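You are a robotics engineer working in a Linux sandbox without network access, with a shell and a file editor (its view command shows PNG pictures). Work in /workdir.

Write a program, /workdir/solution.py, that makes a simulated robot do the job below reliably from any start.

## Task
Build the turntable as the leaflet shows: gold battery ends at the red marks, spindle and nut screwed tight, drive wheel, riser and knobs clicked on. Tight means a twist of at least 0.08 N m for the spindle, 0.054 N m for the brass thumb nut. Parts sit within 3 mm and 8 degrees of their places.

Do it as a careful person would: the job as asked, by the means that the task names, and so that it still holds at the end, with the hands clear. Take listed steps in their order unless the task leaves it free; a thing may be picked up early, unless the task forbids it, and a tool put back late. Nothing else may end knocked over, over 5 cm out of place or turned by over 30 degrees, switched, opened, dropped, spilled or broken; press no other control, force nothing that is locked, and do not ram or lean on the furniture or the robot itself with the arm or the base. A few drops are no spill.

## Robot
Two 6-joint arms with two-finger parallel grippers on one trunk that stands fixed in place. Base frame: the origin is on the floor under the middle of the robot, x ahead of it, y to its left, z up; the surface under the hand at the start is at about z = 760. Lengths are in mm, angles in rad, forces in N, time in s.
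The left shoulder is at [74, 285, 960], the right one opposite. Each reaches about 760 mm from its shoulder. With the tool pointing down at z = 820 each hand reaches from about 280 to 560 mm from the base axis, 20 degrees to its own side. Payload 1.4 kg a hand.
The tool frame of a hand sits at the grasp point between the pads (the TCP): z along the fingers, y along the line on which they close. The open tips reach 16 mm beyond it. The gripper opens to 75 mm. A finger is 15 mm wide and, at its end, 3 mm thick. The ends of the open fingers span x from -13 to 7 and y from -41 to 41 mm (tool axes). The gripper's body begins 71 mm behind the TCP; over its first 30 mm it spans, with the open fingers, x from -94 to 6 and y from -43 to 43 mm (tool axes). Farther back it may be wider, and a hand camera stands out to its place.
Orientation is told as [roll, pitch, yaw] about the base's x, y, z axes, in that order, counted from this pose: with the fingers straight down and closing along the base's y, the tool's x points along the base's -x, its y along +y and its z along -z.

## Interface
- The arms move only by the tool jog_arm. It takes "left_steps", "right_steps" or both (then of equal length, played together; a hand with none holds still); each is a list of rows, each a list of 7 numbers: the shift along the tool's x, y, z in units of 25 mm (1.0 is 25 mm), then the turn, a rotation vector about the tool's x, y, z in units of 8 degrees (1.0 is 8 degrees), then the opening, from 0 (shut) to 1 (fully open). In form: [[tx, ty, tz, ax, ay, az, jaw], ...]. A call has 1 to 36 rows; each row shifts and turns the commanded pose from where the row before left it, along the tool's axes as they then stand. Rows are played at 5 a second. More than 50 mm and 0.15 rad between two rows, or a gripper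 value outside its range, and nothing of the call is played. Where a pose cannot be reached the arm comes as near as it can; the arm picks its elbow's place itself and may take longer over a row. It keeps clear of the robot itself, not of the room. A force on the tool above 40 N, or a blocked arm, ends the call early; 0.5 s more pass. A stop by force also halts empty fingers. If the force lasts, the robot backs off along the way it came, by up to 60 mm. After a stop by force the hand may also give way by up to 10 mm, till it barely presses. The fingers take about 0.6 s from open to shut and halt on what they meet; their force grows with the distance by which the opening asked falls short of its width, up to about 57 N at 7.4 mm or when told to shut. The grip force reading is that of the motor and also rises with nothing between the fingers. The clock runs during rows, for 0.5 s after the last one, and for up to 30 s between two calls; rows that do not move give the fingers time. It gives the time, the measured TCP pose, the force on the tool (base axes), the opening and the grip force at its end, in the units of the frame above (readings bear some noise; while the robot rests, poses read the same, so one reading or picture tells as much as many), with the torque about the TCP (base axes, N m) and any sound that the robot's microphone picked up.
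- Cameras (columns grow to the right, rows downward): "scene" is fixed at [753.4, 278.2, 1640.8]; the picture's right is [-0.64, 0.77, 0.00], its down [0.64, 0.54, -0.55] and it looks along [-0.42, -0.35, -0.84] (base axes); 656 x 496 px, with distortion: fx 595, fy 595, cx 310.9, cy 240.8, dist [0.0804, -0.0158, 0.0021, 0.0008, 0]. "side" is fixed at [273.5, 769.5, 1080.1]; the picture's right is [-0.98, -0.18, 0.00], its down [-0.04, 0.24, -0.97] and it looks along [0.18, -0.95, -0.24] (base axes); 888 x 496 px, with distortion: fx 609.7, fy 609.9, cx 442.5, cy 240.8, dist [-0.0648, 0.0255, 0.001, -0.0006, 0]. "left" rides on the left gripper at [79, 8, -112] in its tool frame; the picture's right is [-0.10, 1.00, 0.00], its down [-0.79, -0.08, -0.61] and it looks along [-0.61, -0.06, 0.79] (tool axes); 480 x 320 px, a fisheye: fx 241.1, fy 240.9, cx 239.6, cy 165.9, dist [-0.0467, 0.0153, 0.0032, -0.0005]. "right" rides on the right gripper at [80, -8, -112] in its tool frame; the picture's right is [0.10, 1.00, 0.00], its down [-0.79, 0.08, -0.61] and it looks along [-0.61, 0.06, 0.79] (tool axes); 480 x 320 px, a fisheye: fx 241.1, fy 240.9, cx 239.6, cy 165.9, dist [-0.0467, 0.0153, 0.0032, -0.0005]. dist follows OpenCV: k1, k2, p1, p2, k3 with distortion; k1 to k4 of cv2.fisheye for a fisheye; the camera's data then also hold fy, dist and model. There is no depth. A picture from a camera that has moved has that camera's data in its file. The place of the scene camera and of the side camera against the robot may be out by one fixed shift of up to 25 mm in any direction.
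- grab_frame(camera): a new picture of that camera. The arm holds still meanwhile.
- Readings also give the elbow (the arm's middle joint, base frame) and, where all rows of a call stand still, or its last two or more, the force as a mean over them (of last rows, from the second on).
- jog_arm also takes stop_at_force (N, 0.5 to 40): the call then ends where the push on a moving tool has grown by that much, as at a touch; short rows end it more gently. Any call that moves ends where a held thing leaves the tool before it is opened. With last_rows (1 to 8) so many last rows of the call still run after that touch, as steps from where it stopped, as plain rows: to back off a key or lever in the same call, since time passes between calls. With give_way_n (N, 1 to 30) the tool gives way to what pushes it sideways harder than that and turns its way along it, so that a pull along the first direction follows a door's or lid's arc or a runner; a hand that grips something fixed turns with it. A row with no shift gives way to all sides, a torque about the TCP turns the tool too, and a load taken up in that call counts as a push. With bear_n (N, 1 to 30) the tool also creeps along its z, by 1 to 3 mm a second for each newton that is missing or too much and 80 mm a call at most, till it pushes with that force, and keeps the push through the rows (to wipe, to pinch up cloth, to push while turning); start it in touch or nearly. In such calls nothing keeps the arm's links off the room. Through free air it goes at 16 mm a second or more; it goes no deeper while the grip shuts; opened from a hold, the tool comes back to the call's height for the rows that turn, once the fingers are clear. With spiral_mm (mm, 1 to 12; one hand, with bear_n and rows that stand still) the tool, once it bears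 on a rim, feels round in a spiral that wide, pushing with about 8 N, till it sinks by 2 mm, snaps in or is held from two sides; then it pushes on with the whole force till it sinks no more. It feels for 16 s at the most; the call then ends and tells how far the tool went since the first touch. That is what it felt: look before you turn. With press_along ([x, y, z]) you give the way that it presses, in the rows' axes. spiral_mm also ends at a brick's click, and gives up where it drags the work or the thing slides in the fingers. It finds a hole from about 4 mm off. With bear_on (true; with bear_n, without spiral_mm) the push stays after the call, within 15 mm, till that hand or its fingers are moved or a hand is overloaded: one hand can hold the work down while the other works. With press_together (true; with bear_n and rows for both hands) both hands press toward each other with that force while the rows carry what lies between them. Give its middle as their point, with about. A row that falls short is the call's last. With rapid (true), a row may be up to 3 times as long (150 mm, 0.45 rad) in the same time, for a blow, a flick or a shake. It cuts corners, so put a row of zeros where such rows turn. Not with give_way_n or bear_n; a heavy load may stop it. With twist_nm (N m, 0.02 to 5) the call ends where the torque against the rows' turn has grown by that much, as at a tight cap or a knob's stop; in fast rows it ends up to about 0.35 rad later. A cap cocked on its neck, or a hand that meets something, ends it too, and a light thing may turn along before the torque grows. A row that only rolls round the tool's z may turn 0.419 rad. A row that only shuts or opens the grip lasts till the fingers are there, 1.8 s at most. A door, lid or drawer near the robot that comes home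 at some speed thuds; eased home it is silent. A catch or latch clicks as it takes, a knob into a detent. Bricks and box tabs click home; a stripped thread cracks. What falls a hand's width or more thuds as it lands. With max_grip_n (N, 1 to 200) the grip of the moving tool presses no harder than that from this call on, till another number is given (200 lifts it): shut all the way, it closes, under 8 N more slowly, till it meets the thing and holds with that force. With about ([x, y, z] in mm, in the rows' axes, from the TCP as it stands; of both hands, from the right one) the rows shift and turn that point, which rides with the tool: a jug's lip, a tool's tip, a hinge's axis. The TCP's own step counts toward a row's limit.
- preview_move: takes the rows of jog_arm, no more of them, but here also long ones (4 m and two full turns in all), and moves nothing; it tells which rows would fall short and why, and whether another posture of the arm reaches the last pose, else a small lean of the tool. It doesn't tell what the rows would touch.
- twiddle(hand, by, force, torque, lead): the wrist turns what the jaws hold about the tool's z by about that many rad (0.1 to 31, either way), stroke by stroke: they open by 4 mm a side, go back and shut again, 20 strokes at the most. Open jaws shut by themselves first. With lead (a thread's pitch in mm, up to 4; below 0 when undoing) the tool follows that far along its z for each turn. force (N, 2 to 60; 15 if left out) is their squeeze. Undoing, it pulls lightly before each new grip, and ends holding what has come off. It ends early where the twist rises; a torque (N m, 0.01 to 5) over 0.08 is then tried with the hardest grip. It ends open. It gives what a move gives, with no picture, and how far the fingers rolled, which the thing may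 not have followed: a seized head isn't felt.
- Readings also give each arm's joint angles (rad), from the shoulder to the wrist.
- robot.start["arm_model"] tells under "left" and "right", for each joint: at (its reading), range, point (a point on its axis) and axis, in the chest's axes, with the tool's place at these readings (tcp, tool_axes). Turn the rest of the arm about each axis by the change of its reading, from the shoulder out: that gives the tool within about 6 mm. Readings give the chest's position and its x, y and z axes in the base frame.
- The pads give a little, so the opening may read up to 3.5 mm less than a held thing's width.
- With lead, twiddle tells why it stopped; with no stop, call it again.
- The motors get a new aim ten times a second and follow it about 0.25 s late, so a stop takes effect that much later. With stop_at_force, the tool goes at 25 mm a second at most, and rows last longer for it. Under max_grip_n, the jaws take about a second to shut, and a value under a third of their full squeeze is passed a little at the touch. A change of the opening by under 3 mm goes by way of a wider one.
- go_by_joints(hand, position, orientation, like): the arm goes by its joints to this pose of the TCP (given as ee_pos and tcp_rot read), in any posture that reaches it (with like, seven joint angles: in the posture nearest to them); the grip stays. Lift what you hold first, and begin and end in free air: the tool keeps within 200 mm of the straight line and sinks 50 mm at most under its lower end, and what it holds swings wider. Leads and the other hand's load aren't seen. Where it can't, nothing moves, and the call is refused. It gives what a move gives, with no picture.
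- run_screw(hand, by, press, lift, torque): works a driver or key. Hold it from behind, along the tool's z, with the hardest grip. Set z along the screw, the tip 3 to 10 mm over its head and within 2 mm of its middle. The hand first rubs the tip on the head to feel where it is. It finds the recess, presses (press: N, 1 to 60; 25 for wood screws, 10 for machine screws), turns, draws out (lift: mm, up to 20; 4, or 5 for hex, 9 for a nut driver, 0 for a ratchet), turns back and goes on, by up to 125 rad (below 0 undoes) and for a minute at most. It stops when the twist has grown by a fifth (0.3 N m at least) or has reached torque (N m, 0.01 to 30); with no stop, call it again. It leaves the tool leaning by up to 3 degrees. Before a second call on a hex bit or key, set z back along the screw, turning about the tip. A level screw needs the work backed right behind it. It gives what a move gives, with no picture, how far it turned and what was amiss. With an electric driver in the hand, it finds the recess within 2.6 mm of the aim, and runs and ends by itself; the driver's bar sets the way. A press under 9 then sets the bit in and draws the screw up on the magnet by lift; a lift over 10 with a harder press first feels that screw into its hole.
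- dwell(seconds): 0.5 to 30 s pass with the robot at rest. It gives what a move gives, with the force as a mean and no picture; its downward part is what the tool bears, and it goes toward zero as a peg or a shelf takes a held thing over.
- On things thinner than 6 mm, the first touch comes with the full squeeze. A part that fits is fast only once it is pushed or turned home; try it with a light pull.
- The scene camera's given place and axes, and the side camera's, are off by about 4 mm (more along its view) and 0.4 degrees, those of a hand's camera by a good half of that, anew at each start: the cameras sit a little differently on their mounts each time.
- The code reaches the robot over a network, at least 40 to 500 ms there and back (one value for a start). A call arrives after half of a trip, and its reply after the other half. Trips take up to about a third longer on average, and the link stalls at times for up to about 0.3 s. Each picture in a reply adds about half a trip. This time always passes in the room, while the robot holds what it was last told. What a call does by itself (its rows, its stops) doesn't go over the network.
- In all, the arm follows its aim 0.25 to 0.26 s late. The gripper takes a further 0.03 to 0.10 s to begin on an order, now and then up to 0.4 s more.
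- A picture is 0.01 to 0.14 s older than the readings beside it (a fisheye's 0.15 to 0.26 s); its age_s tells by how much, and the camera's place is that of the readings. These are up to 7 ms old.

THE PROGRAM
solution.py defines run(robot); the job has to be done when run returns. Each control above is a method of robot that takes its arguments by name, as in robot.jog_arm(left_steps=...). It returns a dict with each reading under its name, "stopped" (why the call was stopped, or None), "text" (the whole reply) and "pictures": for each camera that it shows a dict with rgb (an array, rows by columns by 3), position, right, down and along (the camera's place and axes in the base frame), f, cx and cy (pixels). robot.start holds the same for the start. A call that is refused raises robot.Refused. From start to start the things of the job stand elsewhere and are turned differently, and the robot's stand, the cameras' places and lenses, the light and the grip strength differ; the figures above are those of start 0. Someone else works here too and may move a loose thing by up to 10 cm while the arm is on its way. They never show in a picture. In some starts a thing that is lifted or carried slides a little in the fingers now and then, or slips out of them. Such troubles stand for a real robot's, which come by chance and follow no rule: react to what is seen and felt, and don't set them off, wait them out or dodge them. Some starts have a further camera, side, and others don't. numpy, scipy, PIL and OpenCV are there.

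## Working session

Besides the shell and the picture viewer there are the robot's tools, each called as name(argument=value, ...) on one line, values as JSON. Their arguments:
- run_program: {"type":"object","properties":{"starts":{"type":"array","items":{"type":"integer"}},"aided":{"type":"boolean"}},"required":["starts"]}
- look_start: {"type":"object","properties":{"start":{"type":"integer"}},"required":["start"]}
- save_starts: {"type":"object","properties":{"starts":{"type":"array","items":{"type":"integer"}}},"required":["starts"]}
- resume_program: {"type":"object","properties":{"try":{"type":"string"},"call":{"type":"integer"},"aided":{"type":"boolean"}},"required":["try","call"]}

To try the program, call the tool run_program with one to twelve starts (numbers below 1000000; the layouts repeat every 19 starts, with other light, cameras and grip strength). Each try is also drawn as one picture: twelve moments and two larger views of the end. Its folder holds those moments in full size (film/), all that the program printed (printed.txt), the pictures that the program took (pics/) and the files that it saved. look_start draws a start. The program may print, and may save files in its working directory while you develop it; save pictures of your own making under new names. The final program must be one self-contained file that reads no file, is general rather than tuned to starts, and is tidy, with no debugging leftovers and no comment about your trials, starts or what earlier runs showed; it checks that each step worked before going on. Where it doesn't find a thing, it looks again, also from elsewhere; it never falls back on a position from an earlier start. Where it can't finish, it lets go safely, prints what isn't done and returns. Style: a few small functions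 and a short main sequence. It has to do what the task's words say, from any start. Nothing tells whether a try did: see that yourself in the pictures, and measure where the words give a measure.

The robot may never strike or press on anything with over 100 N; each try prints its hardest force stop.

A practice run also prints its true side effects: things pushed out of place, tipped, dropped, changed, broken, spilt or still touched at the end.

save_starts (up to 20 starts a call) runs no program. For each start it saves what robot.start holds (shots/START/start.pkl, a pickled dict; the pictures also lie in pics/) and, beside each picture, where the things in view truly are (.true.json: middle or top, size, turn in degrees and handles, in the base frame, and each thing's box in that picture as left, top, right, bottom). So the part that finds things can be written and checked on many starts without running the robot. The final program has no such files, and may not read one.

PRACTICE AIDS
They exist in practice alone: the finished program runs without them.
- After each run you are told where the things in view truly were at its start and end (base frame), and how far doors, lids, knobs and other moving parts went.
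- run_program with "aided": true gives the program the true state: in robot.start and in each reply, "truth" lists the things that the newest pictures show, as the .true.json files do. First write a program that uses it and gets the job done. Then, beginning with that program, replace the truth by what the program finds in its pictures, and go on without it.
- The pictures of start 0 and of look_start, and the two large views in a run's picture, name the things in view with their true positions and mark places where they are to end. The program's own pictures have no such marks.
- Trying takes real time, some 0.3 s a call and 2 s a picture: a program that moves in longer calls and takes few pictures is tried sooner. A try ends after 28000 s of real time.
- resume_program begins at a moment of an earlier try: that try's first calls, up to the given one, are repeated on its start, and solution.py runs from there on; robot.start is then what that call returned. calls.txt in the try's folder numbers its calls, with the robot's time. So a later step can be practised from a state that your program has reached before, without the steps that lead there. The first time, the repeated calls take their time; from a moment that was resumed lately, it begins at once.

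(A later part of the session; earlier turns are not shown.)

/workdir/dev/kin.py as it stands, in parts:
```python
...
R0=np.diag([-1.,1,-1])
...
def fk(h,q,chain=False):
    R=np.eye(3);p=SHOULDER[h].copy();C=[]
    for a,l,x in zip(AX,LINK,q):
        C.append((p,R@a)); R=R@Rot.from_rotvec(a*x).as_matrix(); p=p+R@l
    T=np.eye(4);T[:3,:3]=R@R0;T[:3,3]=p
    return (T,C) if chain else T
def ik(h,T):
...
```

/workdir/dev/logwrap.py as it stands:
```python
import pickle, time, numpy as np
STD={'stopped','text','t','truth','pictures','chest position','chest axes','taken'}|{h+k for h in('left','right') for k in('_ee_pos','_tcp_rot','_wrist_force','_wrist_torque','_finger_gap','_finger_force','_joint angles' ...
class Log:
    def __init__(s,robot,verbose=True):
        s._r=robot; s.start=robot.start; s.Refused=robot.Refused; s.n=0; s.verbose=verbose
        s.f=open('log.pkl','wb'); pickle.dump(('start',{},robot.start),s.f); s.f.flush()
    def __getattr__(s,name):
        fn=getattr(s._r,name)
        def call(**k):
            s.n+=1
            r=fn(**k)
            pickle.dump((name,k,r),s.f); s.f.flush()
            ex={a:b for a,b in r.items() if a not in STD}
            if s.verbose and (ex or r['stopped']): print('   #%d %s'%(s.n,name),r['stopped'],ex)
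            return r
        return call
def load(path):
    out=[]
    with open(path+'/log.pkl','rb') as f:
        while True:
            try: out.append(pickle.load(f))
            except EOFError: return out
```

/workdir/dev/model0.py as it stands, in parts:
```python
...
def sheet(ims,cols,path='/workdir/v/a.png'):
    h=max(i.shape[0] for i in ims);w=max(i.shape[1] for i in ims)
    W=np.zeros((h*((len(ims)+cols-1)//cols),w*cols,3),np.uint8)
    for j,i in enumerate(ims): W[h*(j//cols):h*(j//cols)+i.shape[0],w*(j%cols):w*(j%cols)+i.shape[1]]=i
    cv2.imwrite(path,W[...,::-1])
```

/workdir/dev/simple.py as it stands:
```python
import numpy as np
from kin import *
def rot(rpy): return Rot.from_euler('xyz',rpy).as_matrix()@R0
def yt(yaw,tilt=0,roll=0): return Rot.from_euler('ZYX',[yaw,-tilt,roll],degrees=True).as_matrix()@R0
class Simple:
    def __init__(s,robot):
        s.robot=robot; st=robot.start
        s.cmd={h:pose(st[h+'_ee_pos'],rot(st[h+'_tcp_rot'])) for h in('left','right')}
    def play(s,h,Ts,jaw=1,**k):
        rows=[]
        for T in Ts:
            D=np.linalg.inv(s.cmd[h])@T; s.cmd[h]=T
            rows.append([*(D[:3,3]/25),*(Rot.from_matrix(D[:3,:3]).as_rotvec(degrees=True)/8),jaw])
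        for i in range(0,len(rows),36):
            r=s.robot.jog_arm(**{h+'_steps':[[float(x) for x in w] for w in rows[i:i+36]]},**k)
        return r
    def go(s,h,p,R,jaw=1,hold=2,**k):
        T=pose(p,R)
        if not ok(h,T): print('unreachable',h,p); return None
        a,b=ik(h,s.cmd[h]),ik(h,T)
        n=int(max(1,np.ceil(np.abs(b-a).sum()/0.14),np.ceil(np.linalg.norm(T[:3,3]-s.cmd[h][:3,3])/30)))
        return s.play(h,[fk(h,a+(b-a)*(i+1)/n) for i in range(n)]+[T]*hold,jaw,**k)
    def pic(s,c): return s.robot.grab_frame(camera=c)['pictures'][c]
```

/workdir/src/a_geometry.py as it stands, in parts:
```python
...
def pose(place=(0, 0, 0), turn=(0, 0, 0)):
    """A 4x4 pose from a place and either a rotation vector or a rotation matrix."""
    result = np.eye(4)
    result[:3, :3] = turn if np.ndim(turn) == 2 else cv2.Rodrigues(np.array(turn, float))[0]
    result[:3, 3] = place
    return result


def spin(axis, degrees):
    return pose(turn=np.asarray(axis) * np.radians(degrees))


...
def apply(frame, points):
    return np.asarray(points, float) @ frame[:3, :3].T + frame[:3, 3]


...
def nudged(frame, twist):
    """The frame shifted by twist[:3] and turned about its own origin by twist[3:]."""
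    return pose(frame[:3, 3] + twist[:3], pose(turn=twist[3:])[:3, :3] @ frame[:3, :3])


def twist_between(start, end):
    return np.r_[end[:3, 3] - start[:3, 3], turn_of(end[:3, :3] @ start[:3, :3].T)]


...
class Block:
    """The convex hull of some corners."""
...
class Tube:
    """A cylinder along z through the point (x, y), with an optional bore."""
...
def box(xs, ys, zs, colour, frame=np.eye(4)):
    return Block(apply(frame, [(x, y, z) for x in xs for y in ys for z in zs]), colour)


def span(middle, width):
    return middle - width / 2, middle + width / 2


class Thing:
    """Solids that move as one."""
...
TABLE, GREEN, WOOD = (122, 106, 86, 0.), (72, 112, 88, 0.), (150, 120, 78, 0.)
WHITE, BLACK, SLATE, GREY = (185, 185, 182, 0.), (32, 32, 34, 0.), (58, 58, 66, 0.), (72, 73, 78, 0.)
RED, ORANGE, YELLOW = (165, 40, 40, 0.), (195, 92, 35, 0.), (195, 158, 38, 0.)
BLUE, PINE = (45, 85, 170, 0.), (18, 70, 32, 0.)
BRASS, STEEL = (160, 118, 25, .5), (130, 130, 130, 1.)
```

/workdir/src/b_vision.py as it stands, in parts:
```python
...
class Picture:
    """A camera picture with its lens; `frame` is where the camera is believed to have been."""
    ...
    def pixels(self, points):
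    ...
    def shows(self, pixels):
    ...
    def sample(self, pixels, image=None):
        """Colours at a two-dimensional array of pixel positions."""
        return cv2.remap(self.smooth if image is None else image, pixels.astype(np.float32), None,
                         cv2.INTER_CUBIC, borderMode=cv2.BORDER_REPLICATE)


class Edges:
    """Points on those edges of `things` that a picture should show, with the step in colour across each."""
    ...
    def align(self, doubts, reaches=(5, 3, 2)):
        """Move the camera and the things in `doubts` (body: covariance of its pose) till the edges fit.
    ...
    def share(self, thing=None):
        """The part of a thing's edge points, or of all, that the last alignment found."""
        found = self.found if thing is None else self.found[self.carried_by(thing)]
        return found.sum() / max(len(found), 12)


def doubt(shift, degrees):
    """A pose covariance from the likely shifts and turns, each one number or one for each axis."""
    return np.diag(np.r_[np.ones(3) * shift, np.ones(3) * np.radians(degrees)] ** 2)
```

View /workdir/v/a.png

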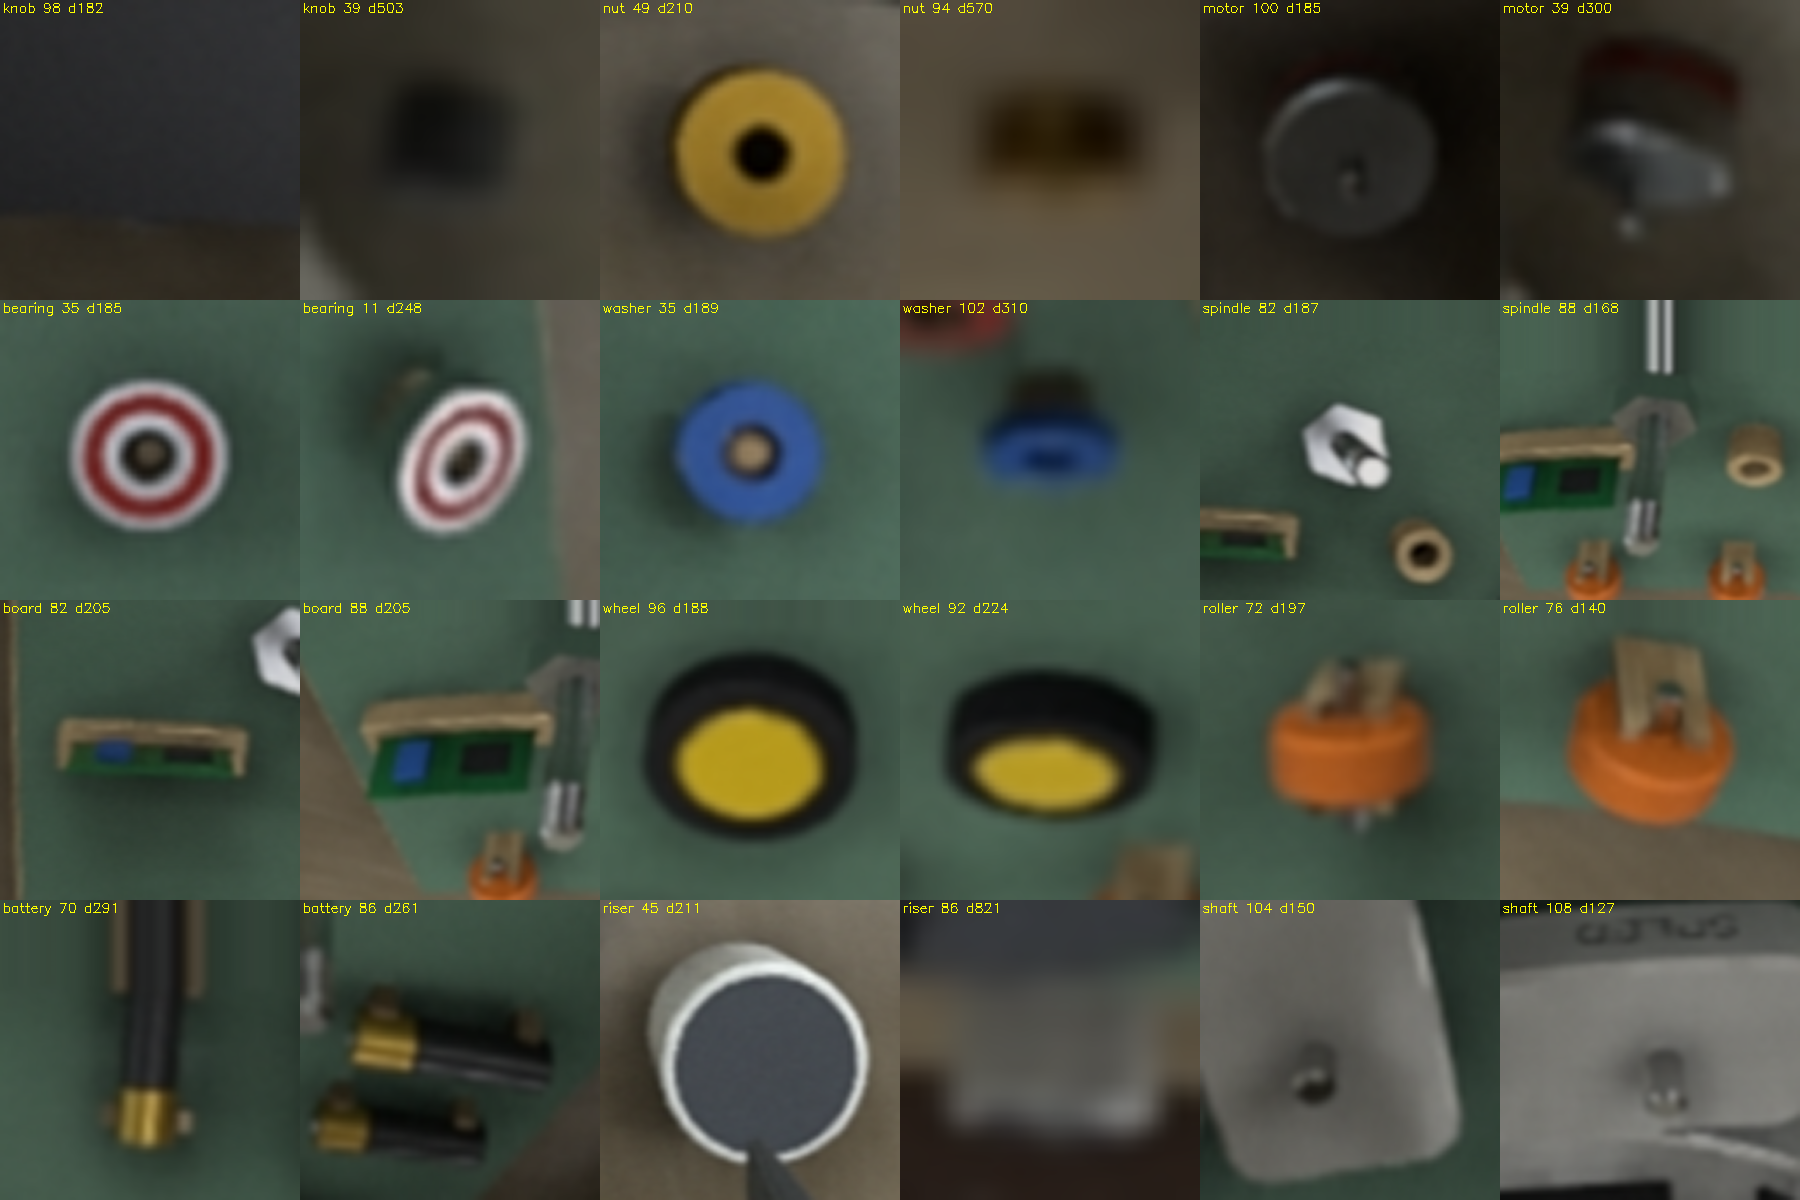

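```bash
cd /workdir; cat > src/c_kit.py <<'E'
from b_vision import *


# ---------------------------------------------------------------- the kit

TABLE_TOP, MAT_TOP, FLOOR = 760, 9, 19
LYING = spin(Y, 90)
ROLLER_STANDS = [pose((81.5, y, 22.5)) @ LYING for y in (-142, -198, -254, -310)]
BATTERY_STANDS = [pose((-72.7, y, 18.7)) @ LYING for y in (-141, -193)]
SPINDLE_STAND = pose((7.4, -252, 11))


def forks(frame, foot, top, apart, colour):
    """The two notched uprights that carry a roller's axle."""
    return [box(span(x, 2.6), ys, zs, colour, frame) for x in (apart, -apart) for ys, zs in
            (((-5.8, 5.8), (foot, top - 5.5)), ((2.7, 5.8), (top - 5.5, top)), ((-5.8, -2.7), (top - 5.5, top)))]


def cradle(x, y, foot, top, apart, colour):
    """The four ribs that hold a battery."""
    return [box(span(x + along, 5.5), span(y + aside, 2.6), (foot, top), colour)
            for along in (18, -18) for aside in (apart, -apart)]


def make_mat(frame):
    solids = [box((-118.3, 116.9), span(0.4, 694.8), (8, MAT_TOP), GREEN),
              box((-118.9, 117.5), span(0.4, 696), (0, 8), WOOD),
              box(span(7.7, 12), span(-312, 47), (MAT_TOP, 18), WOOD),
              Tube(7.9, MAT_TOP, 22, WOOD, 4.1, *SPINDLE_STAND[:2, 3])]
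    solids += [Tube(6, MAT_TOP, 17, WOOD, x=-92.2, y=y) for y in (140, 195)]
    for stand in ROLLER_STANDS:
        solids += forks(pose(stand[:3, 3] * (1, 1, 0)), MAT_TOP, 27, 7.5, WOOD)
    for stand in BATTERY_STANDS:
        solids += cradle(*stand[:2, 3], MAT_TOP, 17, 10, WOOD)
    return Thing("mat", solids, frame)


def make_base(frame):
    solids = [Tube(85.8, 14.1, 28.9, WHITE, 82.8), Tube(83.8, 15, FLOOR, WHITE),
              box((-120, -84), (-47.9, 47.9), (14.1, 27.6), WHITE),
              Tube(10.7, FLOOR, 30.5, BRASS, 5), Tube(15.3, FLOOR, 24.8, BLACK, 12.4, x=60),
              box(span(-50, 9.6), span(0, 47.4), (FLOOR, 26.2), BLACK)]
    for side in (1, -1):
        solids += [Tube(5.3, FLOOR, FLOOR + 0.1, RED, x=-19 * side, y=54 * side),
                   Tube(2.7, 27.6, 38.1, STEEL, x=-101, y=24 * side), *cradle(0, 36 * side, FLOOR, 26.4, 9, BLACK)]
        solids += [box(span(x, 1), span(36 * side, 10), (FLOOR, 33.5), WHITE) for x in (26.2, -26.2)]
    for angle in (45, 135, 225, 315):
        solids += forks(spin(Z, angle) @ pose(58 * X), FLOOR, 39.8, 7.1, BLACK)
    return Thing("base", solids, frame)


class Part(Thing):
    """A part, built round its own z. It is gripped across `width`: a part that stands with the fingertips
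    down to `grip` over its foot, a part that lies (`grip` is None) at its middle."""

    def __init__(self, name, solids, width, grip=None, stand=None):
        super().__init__(name, solids, None)
        self.width, self.grip, self.stand = width, grip, stand


def make_parts():
    roller = [Tube(10.8, -4.1, 4.1, ORANGE), Tube(1.6, -13, 13, STEEL)]
    battery = [Tube(6.7, -24.2, 10.6, BLACK), Tube(6.7, 10.6, 24.2, BRASS)]
    board = [box(span(0, 1.6), span(0, 39.6), (0, 25), PINE), box((-4, 0), (-15, -8), (12, 21), BLUE),
             box((-3, 0), (2, 14), (11, 21), BLACK)]
    hexagon = Block([apply(spin(Z, angle), (11, 0, z)) for angle in range(0, 360, 60) for z in (10.7, 21)], STEEL)
    bearing = [Tube(10.8, 0, 7, STEEL, 4), Tube(9, 6, 7.1, RED, 6)]
    platter = [Tube(78.7, 0, 13.6, SLATE), Tube(19.6, 13.6, 25.6, BLACK, 4.2)]
    motor = [Tube(11.7, 0, 5, RED), Tube(11.7, 5, 15.6, STEEL), Tube(1.3, 15.6, 25, STEEL)]
    return [*(Part("roller", roller, 22, stand=stand) for stand in ROLLER_STANDS),
            *(Part("battery", battery, 14, stand=stand) for stand in BATTERY_STANDS),
            Part("board", board, 40, 12, pose((7.7, -312, 11))),
            Part("bearing", bearing, 22, 0, pose((-92.2, 140, 17))),
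            Part("washer", [Tube(9.8, 0, 4, BLUE, 4)], 20, -2, pose((-92.2, 195, 17))),
            Part("platter", platter, 40, 16),
            Part("riser", [Tube(24.5, 0, 35, WHITE), Tube(21.9, 30, 35.1, SLATE)], 49, 18),
            Part("wheel", [Tube(14.6, 0, 9.4, BLACK), Tube(9.9, 8, 9.5, YELLOW)], 30, 2),
            Part("nut", [Tube(11.9, 0, 12, BRASS, 4.2)], 24, 3),
            Part("motor", motor, 24, 8),
            Part("spindle", [hexagon, Tube(3.9, 0, 60, STEEL)], 8, 38),
            *(Part("knob", [Tube(9.3, 0, 15, GREY)], 19, 4) for _ in range(2))]
E
cat > dev/dv.py <<'E'
"""dev helpers"""
import sys; sys.path[:0]=['/workdir/src','/workdir/dev']
import pickle,json,glob,time
from c_kit import *
from model0 import overlay,sheet
from logwrap import load
np.set_printoptions(precision=2,suppress=True,linewidth=190)
NAMES={'roller':'roller','battery':'battery','circuit board':'board','motor':'motor','ball bearing':'bearing','turntable platter':'platter','spacer washer':'washer','drive wheel':'wheel','spindle':'spindle','brass thumb nut':'nut','display riser':'riser','control knob':'knob'}
def shot(s):
    st=pickle.load(open(f'/workdir/shots/{s}/start.pkl','rb')); T={}
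    for f in glob.glob(f'/workdir/shots/{s}/pics/*.true.json'):
        for t in json.load(open(f))['things']: T[t['name'],tuple(t['centre'])]=t
    return st,list(T.values())
def truemat(T): return pose(np.array([t for t in T if t['name']=='ball bearing'][0]['centre'])*[1,1,0]+[92.2,-140,760])
E
cat > dev/t16.py <<'E'
from dv import *
ims=[]
for s,c in[(0,'side'),(4,'side'),(12,'side'),(12,'scene'),(5,'side'),(17,'side'),(13,'side'),(9,'side')]:
    st,T=shot(s); M=truemat(T); th=[make_mat(M),make_base(M@pose(16.6*X))]
    print(s,[(t['name'],t['centre'],t['size']) for t in T if t['name'] not in NAMES])
    p=Picture(st['pictures'][c]); best=None
    for d in [np.array([x,y,z,0,0,0.]) for x in(-14,0,14) for y in(-14,0,14) for z in(-14,14)]:
        p.frame=nudged(p.told,d); e=Edges(p,th,spacing=4); e.align({p:doubt(15,.4)},(12,8,5,3,2))
        if best is None or e.share()>best[0]: best=(e.share(),p.frame)
    p.frame=best[1]; print(best[0],twist_between(p.told,p.frame)[:3])
    im=((p.rgb/255)**.6*255).astype(np.uint8).copy()
    b=box((-30,150),(-400,400),(760,893),BLACK)
    for u in p.pixels(b.points[::4]): cv2.circle(im,tuple(np.rint(u).astype(int)),0,(0,255,255))
    ims.append(im)
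sheet(ims,2)
E
cd dev; python3 t16.py
```

```text
0 []
0.7071005917159763 [ -5.98  -5.94 -19.37]
4 []
0.7239709443099274 [ -2.34   7.68 -11.36]
12 []
0.547486033519553 [-13.23   4.64  -8.81]
12 []
0.8078880407124682 [ -4.7   -0.9  -15.81]
5 []
0.8130718954248366 [-10.56 -18.23 -22.46]
17 []
0.7764705882352941 [ -6.82  -2.56 -11.44]
13 []
0.753199268738574 [  7.94  -7.13 -14.77]
9 []
0.7357320099255583 [ -4.26  -4.61 -19.07]
```

View /workdir/v/a.png

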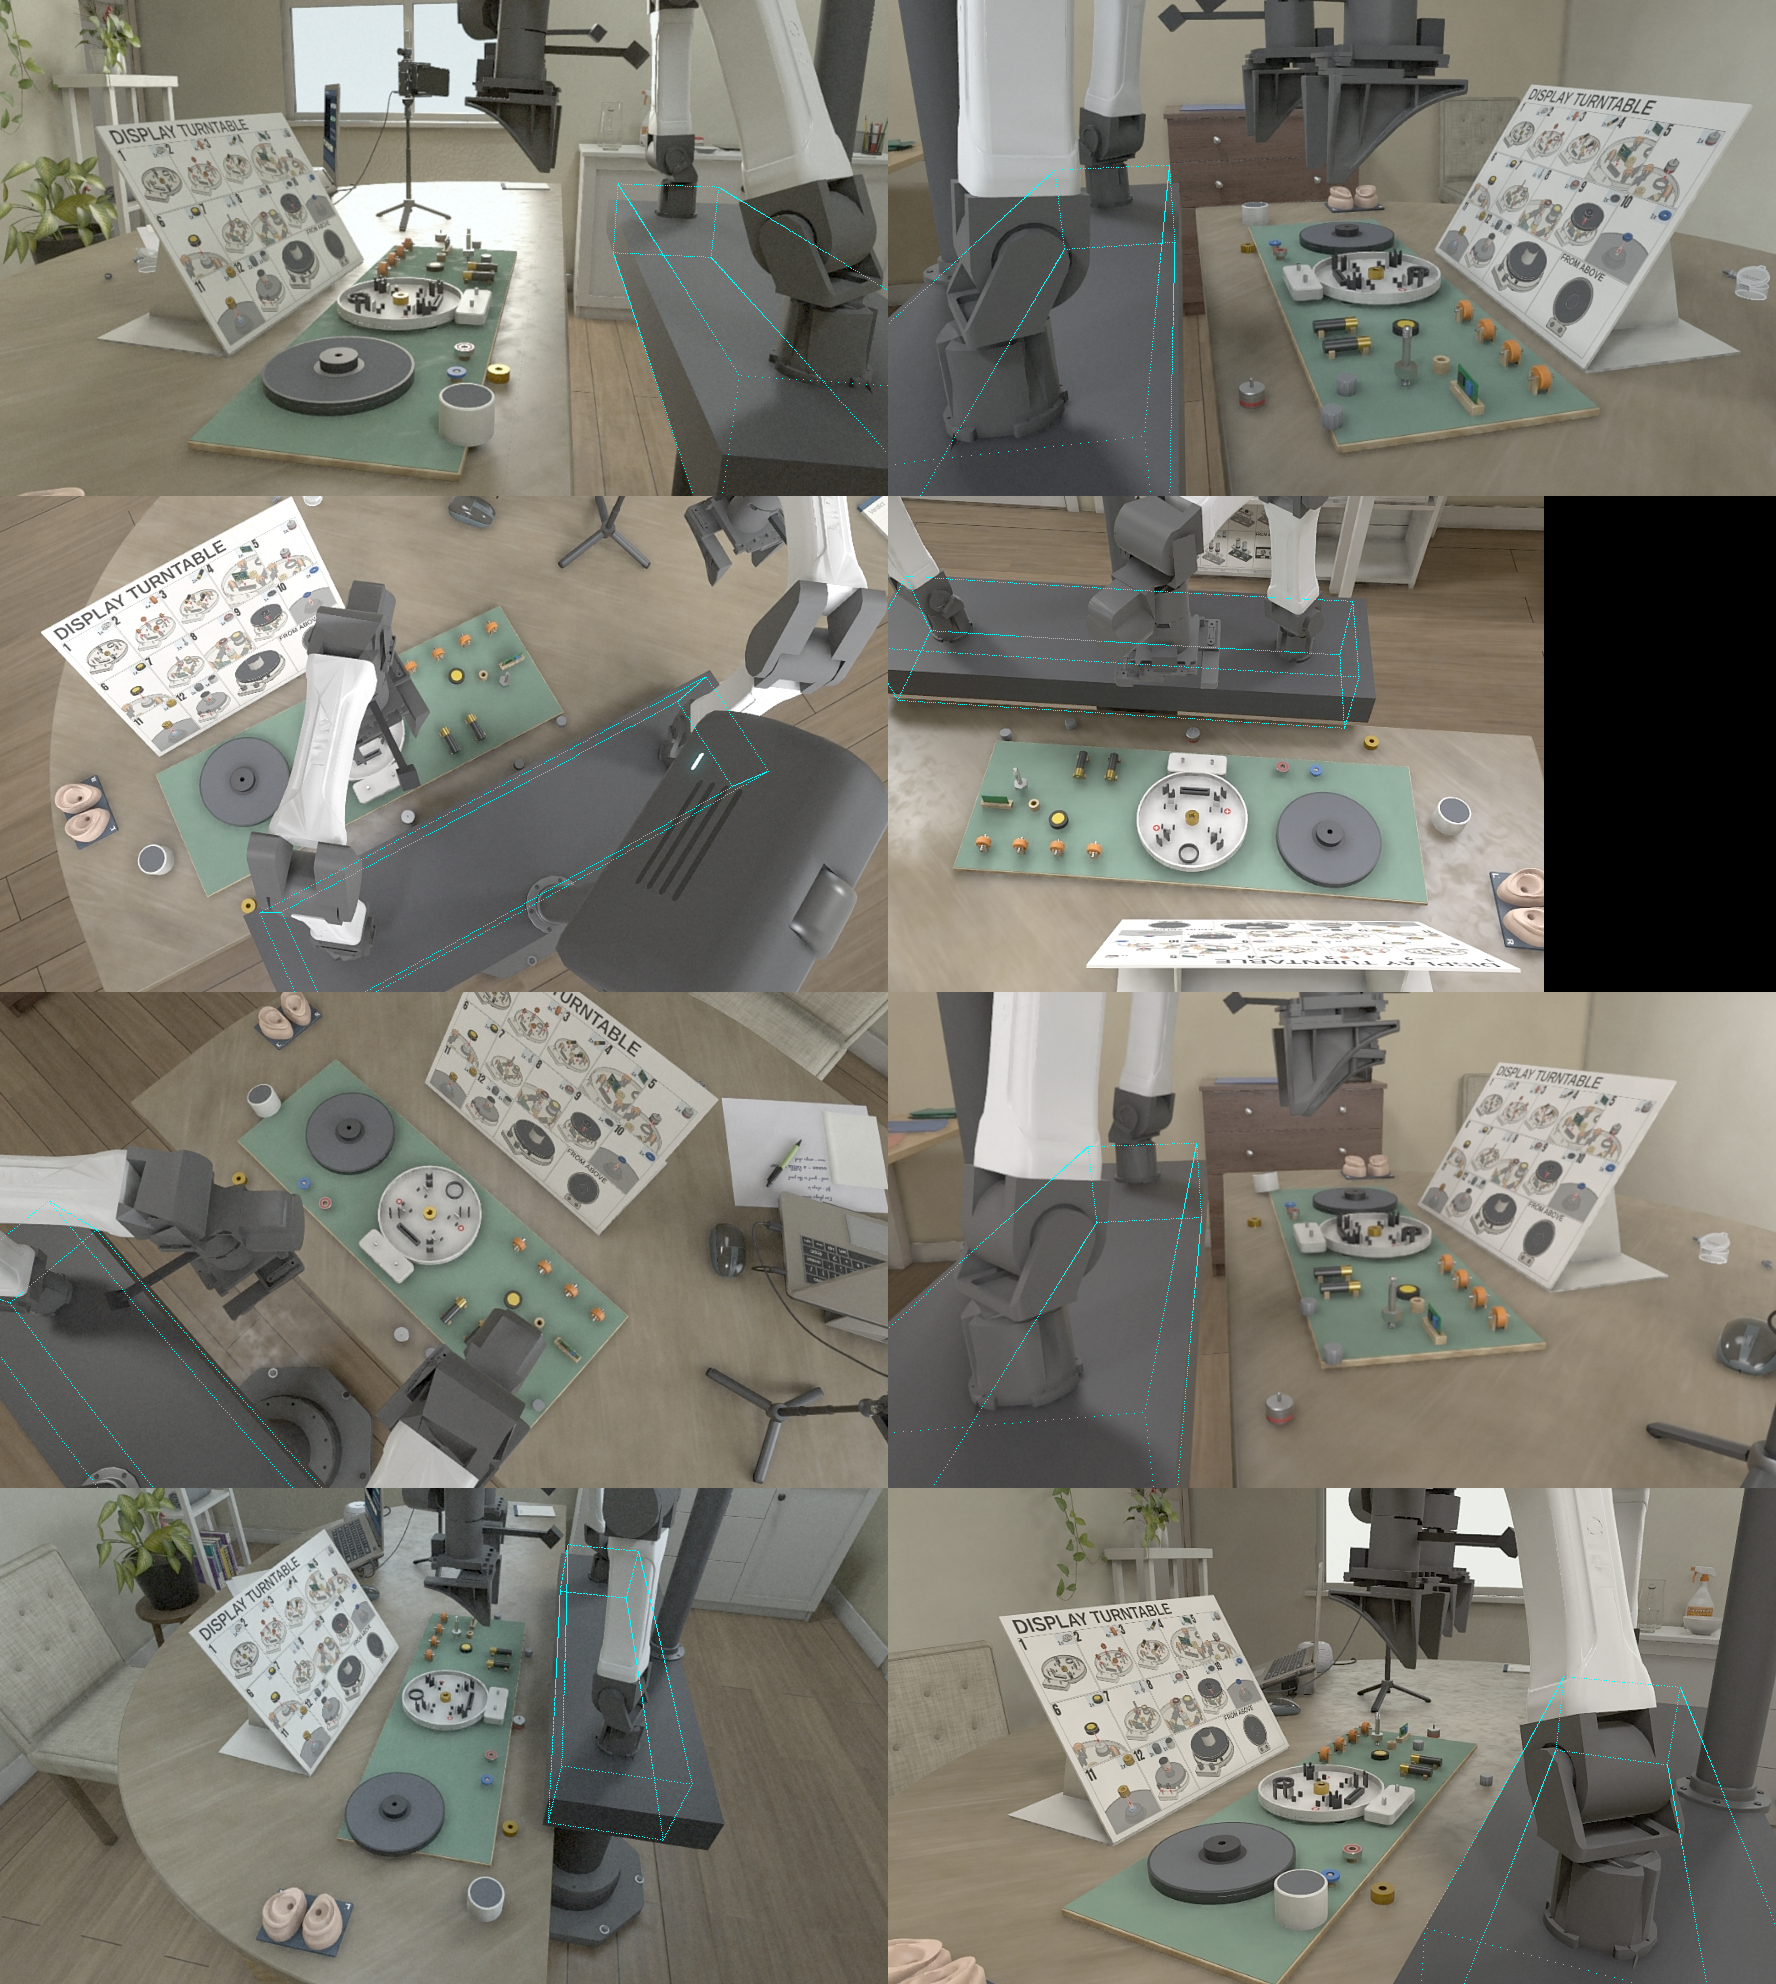

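```bash
cd /workdir; cat > dev/t17.py <<'E'
from dv import *
ims=[]
for s in range(19):
    st,T=shot(s); M=truemat(T); th=[make_mat(M),make_base(M@pose(16.6*X))]
    ps=[Picture(st['pictures'][c]) for c in('scene','side')]
    p=min(ps,key=lambda p:p.frame[0,3]-.3*p.frame[2,3]); best=None
    for d in [np.array([x,y,z,0,0,0.]) for x in(-14,0,14) for y in(-14,0,14) for z in(-14,14)]:
        p.frame=nudged(p.told,d); e=Edges(p,th,spacing=4); e.align({p:doubt(15,.4)},(12,8,5,3,2))
        if best is None or e.share()>best[0]: best=(e.share(),p.frame)
        if best[0]>.65: break
    p.frame=best[1]
    xs=np.arange(300,-300,-2.5); ys=np.arange(600,-600,-2.5)
    G=np.stack([*np.meshgrid(xs,ys,indexing='ij'),np.zeros((len(xs),len(ys)))],-1)
    u=p.pixels(apply(M,G)); im=((p.sample(u,p.rgb).clip(0,255)/255)**.7*255*p.shows(u)[...,None]).astype(np.uint8).copy()
    for x in(160,-200): im[int((300-x)/2.5),::4]=(0,255,255)
    for y in(460,-460): im[::4,int((600-y)/2.5)]=(0,255,255)
    cv2.putText(im,str(s),(2,14),0,.5,(255,255,0)); ims.append(im)
sheet(ims,4)
E
cd dev; python3 t17.py
```

```text
(no output)
```

View /workdir/v/a.png

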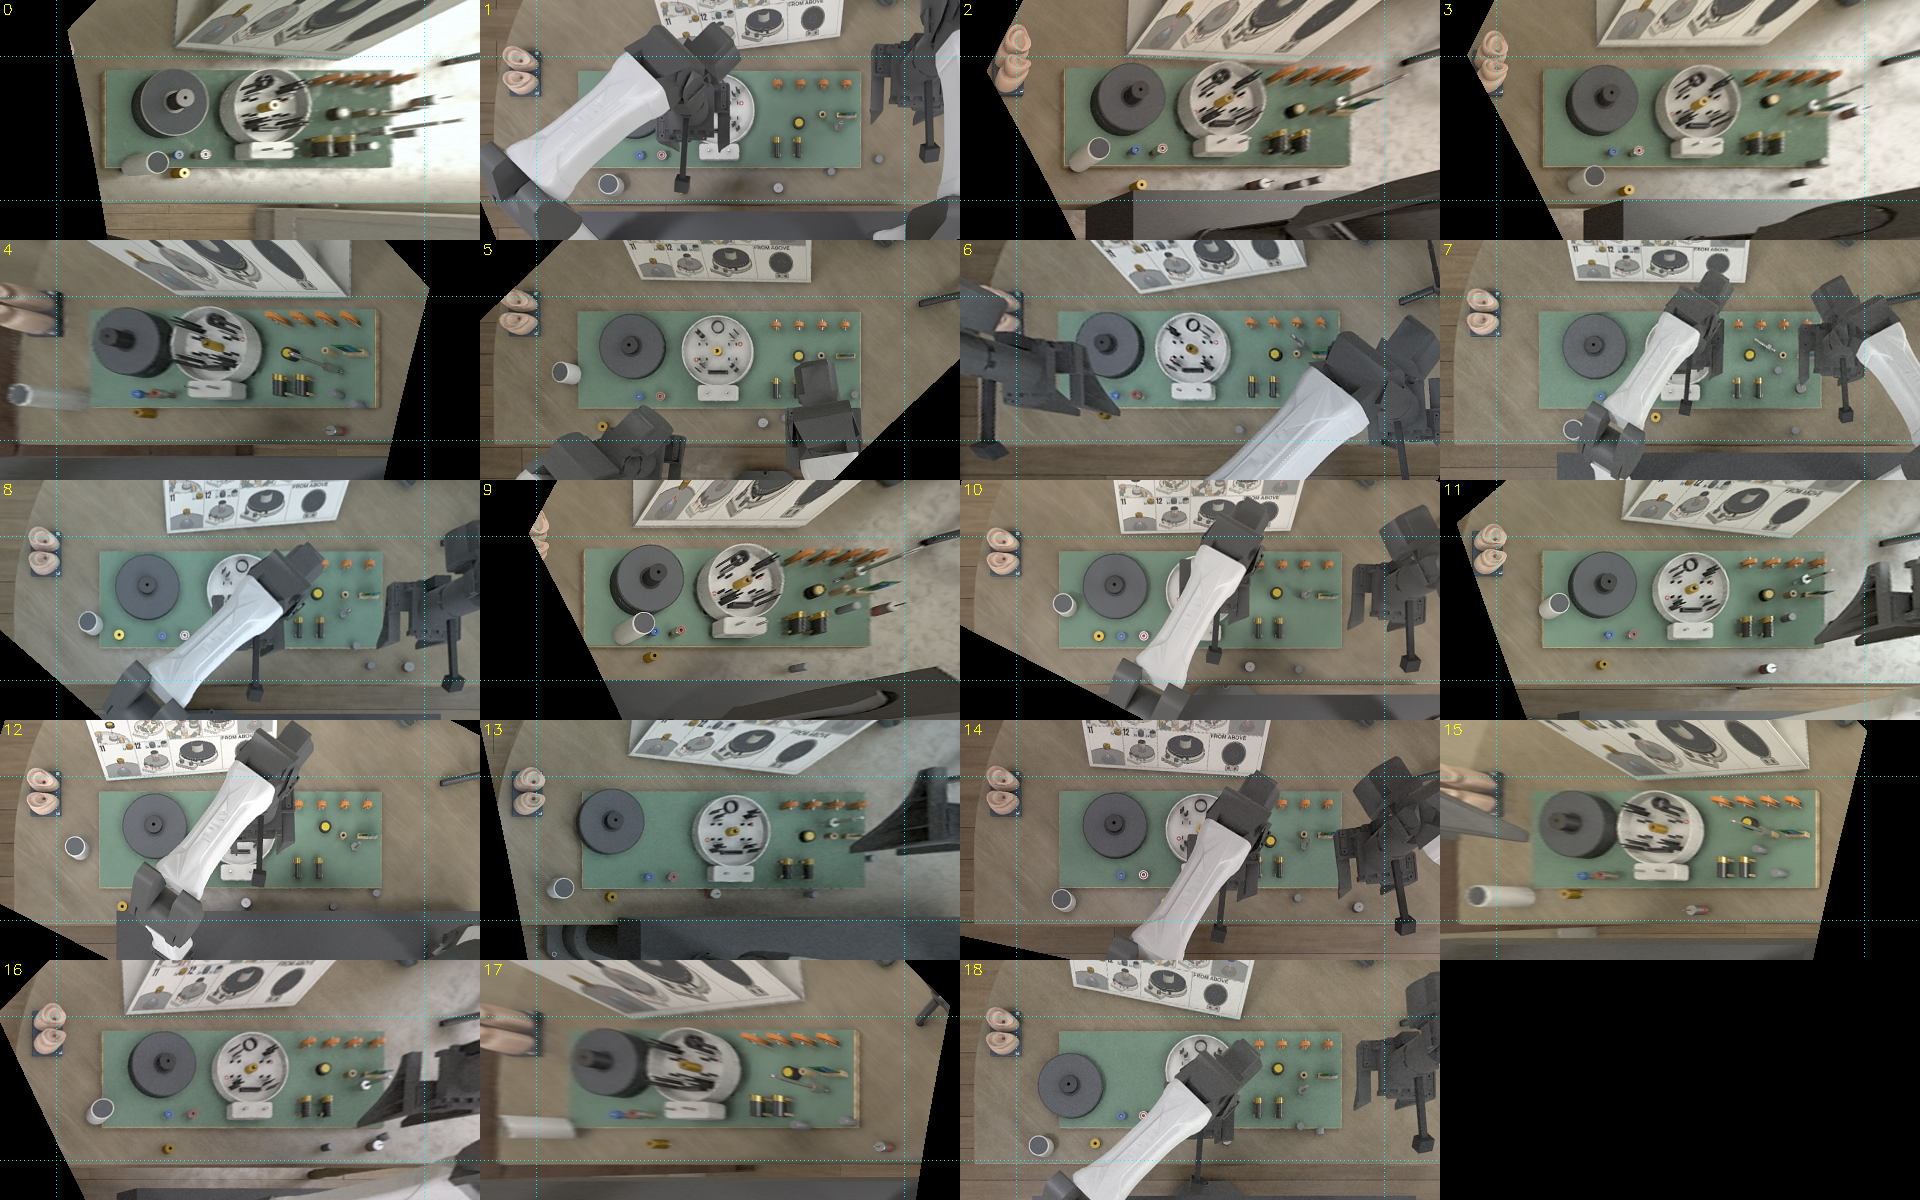

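```bash
cd /workdir
cat > solution.py <<'E'
import sys; sys.path.insert(0,'/workdir/dev')
from logwrap import Log
from simple import *
import pickle,time
def run(robot):
    t0=time.time()
    robot=Log(robot); S=Simple(robot); h='left'; rec=[]
    T=pose([440,60,870],yt(-25,15)); rpy=Rot.from_matrix(T[:3,:3]@R0).as_euler('xyz')
    r=robot.go_by_joints(hand=h,position=T[:3,3].tolist(),orientation=rpy.tolist()); S.cmd[h]=T; q0=ik(h,T)
    rd=lambda r:ik(h,pose(r[h+'_ee_pos'],rot(r[h+'_tcp_rot'])))
    q=rd(r); print(r['t'],np.degrees(q0-q).round(2))
    rng=np.random.default_rng(0); D=np.radians(1)
    def to(qs,tag,x=None):
        nonlocal q
        r=S.play(h,[fk(h,a) for a in qs],.3); rec.append((tag,x,q,qs,rd(r),r)); q=rd(r)
    for s in(1,-1,1,-1): to([q0+s*D*a for a in(2,4,4,3,2,1,0)],'sym',s)
    for m,name in((np.array([0,0,0,1,1,0]),'45'),(np.array([1,0,1,0,0,0]),'13')):
        for i in range(16):
            s=-np.sign(q-q0)*m; a=rng.uniform(.4,1.3); to([q],'relax'); to([q+s*a*D],'step'+name,s*a)
        for i in range(24):
            s=-np.sign(q-q0)*m; a=rng.uniform(.6,2); to([q,q+s*a*D,q],'pulse'+name,s*a)
        for i in range(12):
            g=np.where(m,q0+rng.normal(size=6)*.3*D,q); to([g+m*a*D for a in(-1.4,-1.4,.3)],'runup'+name)
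        for i in range(12):
            g=np.where(m,q0+rng.normal(size=6)*.3*D,q); to([g+m*a*D for a in(-2,-2,-1,-.2,.3)],'ramp'+name)
    e=np.eye(6)[1]*D
    for i in range(4):
        to([q0-3*e,q0-3*e,q0-2*e,q0-e],'x'); g=q
        for a in(0,.9,1.2,1.5,2): to([g+a*e],'j2',a)
    pickle.dump(rec,open('rec.pkl','wb')); print(t0,time.time()-t0,robot.n)
E
```

```text
(no output)
```

run_program(starts=[0,5,9], aided=true)

```text
start 0: the program ran to its end; ended at 252 s after 189 calls; force stops 0; side effects: none; picture: runs/007_start0/film.png
truly, at the start (base frame, mm): roller middle [532.0, -142.0, 783.0], turned -90.0 degrees; roller middle [532.0, -198.0, 783.0], turned -90.0 degrees; roller middle [532.0, -254.0, 783.0], turned -90.0 degrees; roller middle [532.0, -310.0, 783.0], turned -90.0 degrees; battery middle [378.0, -141.0, 779.0], turned -90.0 degrees; battery middle [378.0, -193.0, 779.0], turned -90.0 degrees; circuit board middle [456.0, -312.0, 784.0], turned -90.0 degrees; motor middle [492.0, -431.0, 772.0], turned -37.0 degrees; ball bearing middle [358.0, 140.0, 780.0], turned -90.0 degrees; turntable platter middle [480.0, 210.0, 782.0], turned -90.0 degrees; spacer washer middle [358.0, 195.0, 779.0], turned -90.0 degrees; drive wheel middle [458.0, -197.0, 774.0], turned -90.0 degrees; spindle middle [411.0, -262.0, 799.0], turned -171.0 degrees; brass thumb nut middle [317.0, 164.0, 766.0], turned -115.0 degrees; display riser middle [334.0, 288.0, 786.0], turned 95.0 degrees; control knob middle [378.0, -250.0, 776.0], turned -90.0 degrees
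truly, at the end (base frame, mm): roller middle [532.0, -142.0, 783.0], turned -90.0 degrees; roller middle [532.0, -198.0, 783.0], turned -90.0 degrees; roller middle [532.0, -254.0, 783.0], turned -90.0 degrees; roller middle [532.0, -310.0, 783.0], turned -90.0 degrees; battery middle [378.0, -141.0, 779.0], turned -90.0 degrees; battery middle [378.0, -193.0, 779.0], turned -90.0 degrees; circuit board middle [456.0, -312.0, 784.0], turned -90.0 degrees; motor middle [492.0, -431.0, 772.0], turned -37.0 degrees; ball bearing middle [358.0, 140.0, 780.0], turned -90.0 degrees; turntable platter middle [480.0, 210.0, 782.0], turned -90.0 degrees; spacer washer middle [358.0, 195.0, 779.0], turned -90.0 degrees; drive wheel middle [458.0, -197.0, 774.0], turned -90.0 degrees; spindle middle [411.0, -262.0, 799.0], turned -171.0 degrees; brass thumb nut middle [317.0, 164.0, 766.0], turned -115.0 degrees; display riser middle [334.0, 288.0, 786.0], turned 95.0 degrees; control knob middle [378.0, -250.0, 776.0], turned -90.0 degrees
1.1 [-0.02 -0.    0.88 -0.93  0.45 -0.28]
1797992396.0227041 100.68293070793152 189

start 5: the program ran to its end; ended at 210 s after 189 calls; force stops 0; side effects: none; picture: runs/007_start5/film.png
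truly, at the start (base frame, mm): roller middle [632.0, -142.0, 783.0], turned -90.0 degrees; roller middle [632.0, -198.0, 783.0], turned -90.0 degrees; roller middle [632.0, -254.0, 783.0], turned -90.0 degrees; roller middle [632.0, -310.0, 783.0], turned -90.0 degrees; battery middle [478.0, -141.0, 779.0], turned -90.0 degrees; battery middle [478.0, -193.0, 779.0], turned -90.0 degrees; circuit board middle [556.0, -312.0, 784.0], turned -90.0 degrees; motor middle [394.0, -108.0, 772.0], turned -49.0 degrees; ball bearing middle [458.0, 140.0, 780.0], turned -90.0 degrees; turntable platter middle [580.0, 210.0, 782.0], turned -90.0 degrees; spacer washer middle [458.0, 195.0, 779.0], turned -90.0 degrees; drive wheel middle [558.0, -197.0, 774.0], turned -90.0 degrees; spindle middle [535.0, -264.0, 799.0], turned -108.0 degrees; brass thumb nut middle [385.0, 288.0, 766.0], turned -61.0 degrees; display riser middle [514.0, 368.0, 783.0], turned -148.0 degrees; control knob middle [405.0, -162.0, 767.0], turned 70.0 degrees
truly, at the end (base frame, mm): roller middle [632.0, -142.0, 783.0], turned -90.0 degrees; roller middle [632.0, -198.0, 783.0], turned -90.0 degrees; roller middle [632.0, -254.0, 783.0], turned -90.0 degrees; roller middle [632.0, -310.0, 783.0], turned -90.0 degrees; battery middle [478.0, -141.0, 779.0], turned -90.0 degrees; battery middle [478.0, -193.0, 779.0], turned -90.0 degrees; circuit board middle [556.0, -312.0, 784.0], turned -90.0 degrees; motor middle [394.0, -108.0, 772.0], turned -49.0 degrees; ball bearing middle [458.0, 140.0, 780.0], turned -90.0 degrees; turntable platter middle [580.0, 210.0, 782.0], turned -90.0 degrees; spacer washer middle [458.0, 195.0, 779.0], turned -90.0 degrees; drive wheel middle [558.0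, -197.0, 774.0], turned -90.0 degrees; spindle middle [535.0, -264.0, 799.0], turned -108.0 degrees; brass thumb nut middle [385.0, 288.0, 766.0], turned -61.0 degrees; display riser middle [514.0, 368.0, 783.0], turned -148.0 degrees; control knob middle [405.0, -162.0, 767.0], turned 70.0 degrees
1.1 [ 0.07  0.21 -0.63 -0.03  0.54 -0.37]
1797992395.5959141 86.71779227256775 189

start 9: the program crashed; ended at 175 s after 142 calls; force stops 0; side effects: none; picture: runs/007_start9/film.png
truly, at the start (base frame, mm): roller middle [482.0, -142.0, 783.0], turned -90.0 degrees; roller middle [482.0, -198.0, 783.0], turned -90.0 degrees; roller middle [482.0, -254.0, 783.0], turned -90.0 degrees; roller middle [482.0, -310.0, 783.0], turned -90.0 degrees; battery middle [328.0, -141.0, 779.0], turned -90.0 degrees; battery middle [328.0, -193.0, 779.0], turned -90.0 degrees; circuit board middle [406.0, -312.0, 784.0], turned -90.0 degrees; motor middle [372.0, -384.0, 772.0], turned 111.0 degrees; ball bearing middle [308.0, 140.0, 780.0], turned -90.0 degrees; turntable platter middle [430.0, 210.0, 782.0], turned -90.0 degrees; spacer washer middle [308.0, 195.0, 779.0], turned -90.0 degrees; drive wheel middle [408.0, -197.0, 774.0], turned -90.0 degrees; spindle middle [439.0, -261.0, 799.0], turned 19.0 degrees; brass thumb nut middle [255.0, 183.0, 766.0], turned -132.0 degrees; display riser middle [308.0, 256.0, 786.0], turned -96.0 degrees; control knob middle [366.0, -270.0, 776.0], turned -19.0 degrees
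truly, at the end (base frame, mm): roller middle [482.0, -142.0, 783.0], turned -90.0 degrees; roller middle [482.0, -198.0, 783.0], turned -90.0 degrees; roller middle [482.0, -254.0, 783.0], turned -90.0 degrees; roller middle [482.0, -310.0, 783.0], turned -90.0 degrees; battery middle [328.0, -141.0, 779.0], turned -90.0 degrees; battery middle [328.0, -193.0, 779.0], turned -90.0 degrees; circuit board middle [406.0, -312.0, 784.0], turned -90.0 degrees; motor middle [372.0, -384.0, 772.0], turned 111.0 degrees; ball bearing middle [308.0, 140.0, 780.0], turned -90.0 degrees; turntable platter middle [430.0, 210.0, 782.0], turned -90.0 degrees; spacer washer middle [308.0, 195.0, 779.0], turned -90.0 degrees; drive wheel middle [408.0, -197.0, 774.0], turned -90.0 degrees; spindle middle [439.0, -261.0, 799.0], turned 19.0 degrees; brass thumb nut middle [255.0, 183.0, 766.0], turned -132.0 degrees; display riser middle [308.0, 256.0, 786.0], turned -96.0 degrees; control knob middle [366.0, -270.0, 776.0], turned -19.0 degrees
1.1 [ 0.05  0.27  0.22 -0.14  0.35 -0.44]
Traceback (most recent call last):
  File "solution.py", line 23, in run
    g=np.where(m,q0+rng.normal(size=6)*.3*D,q); to([g+m*a*D for a in(-1.4,-1.4,.3)],'runup'+name)
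                                                ~~^^^^^^^^^^^^^^^^^^^^^^^^^^^^^^^^^^^^^^^^^^^^^^^
  File "solution.py", line 15, in to
    r=S.play(h,[fk(h,a) for a in qs],.3); rec.append((tag,x,q,qs,rd(r),r)); q=rd(r)
  File "/workdir/dev/simple.py", line 15, in play
    r=s.robot.jog_arm(**{h+'_steps':[[float(x) for x in w] for w in rows[i:i+36]]},**k)
  File "/workdir/dev/logwrap.py", line 11, in call
    r=fn(**k)
Refused: row 1 steps farther than a row can; nothing moved
```

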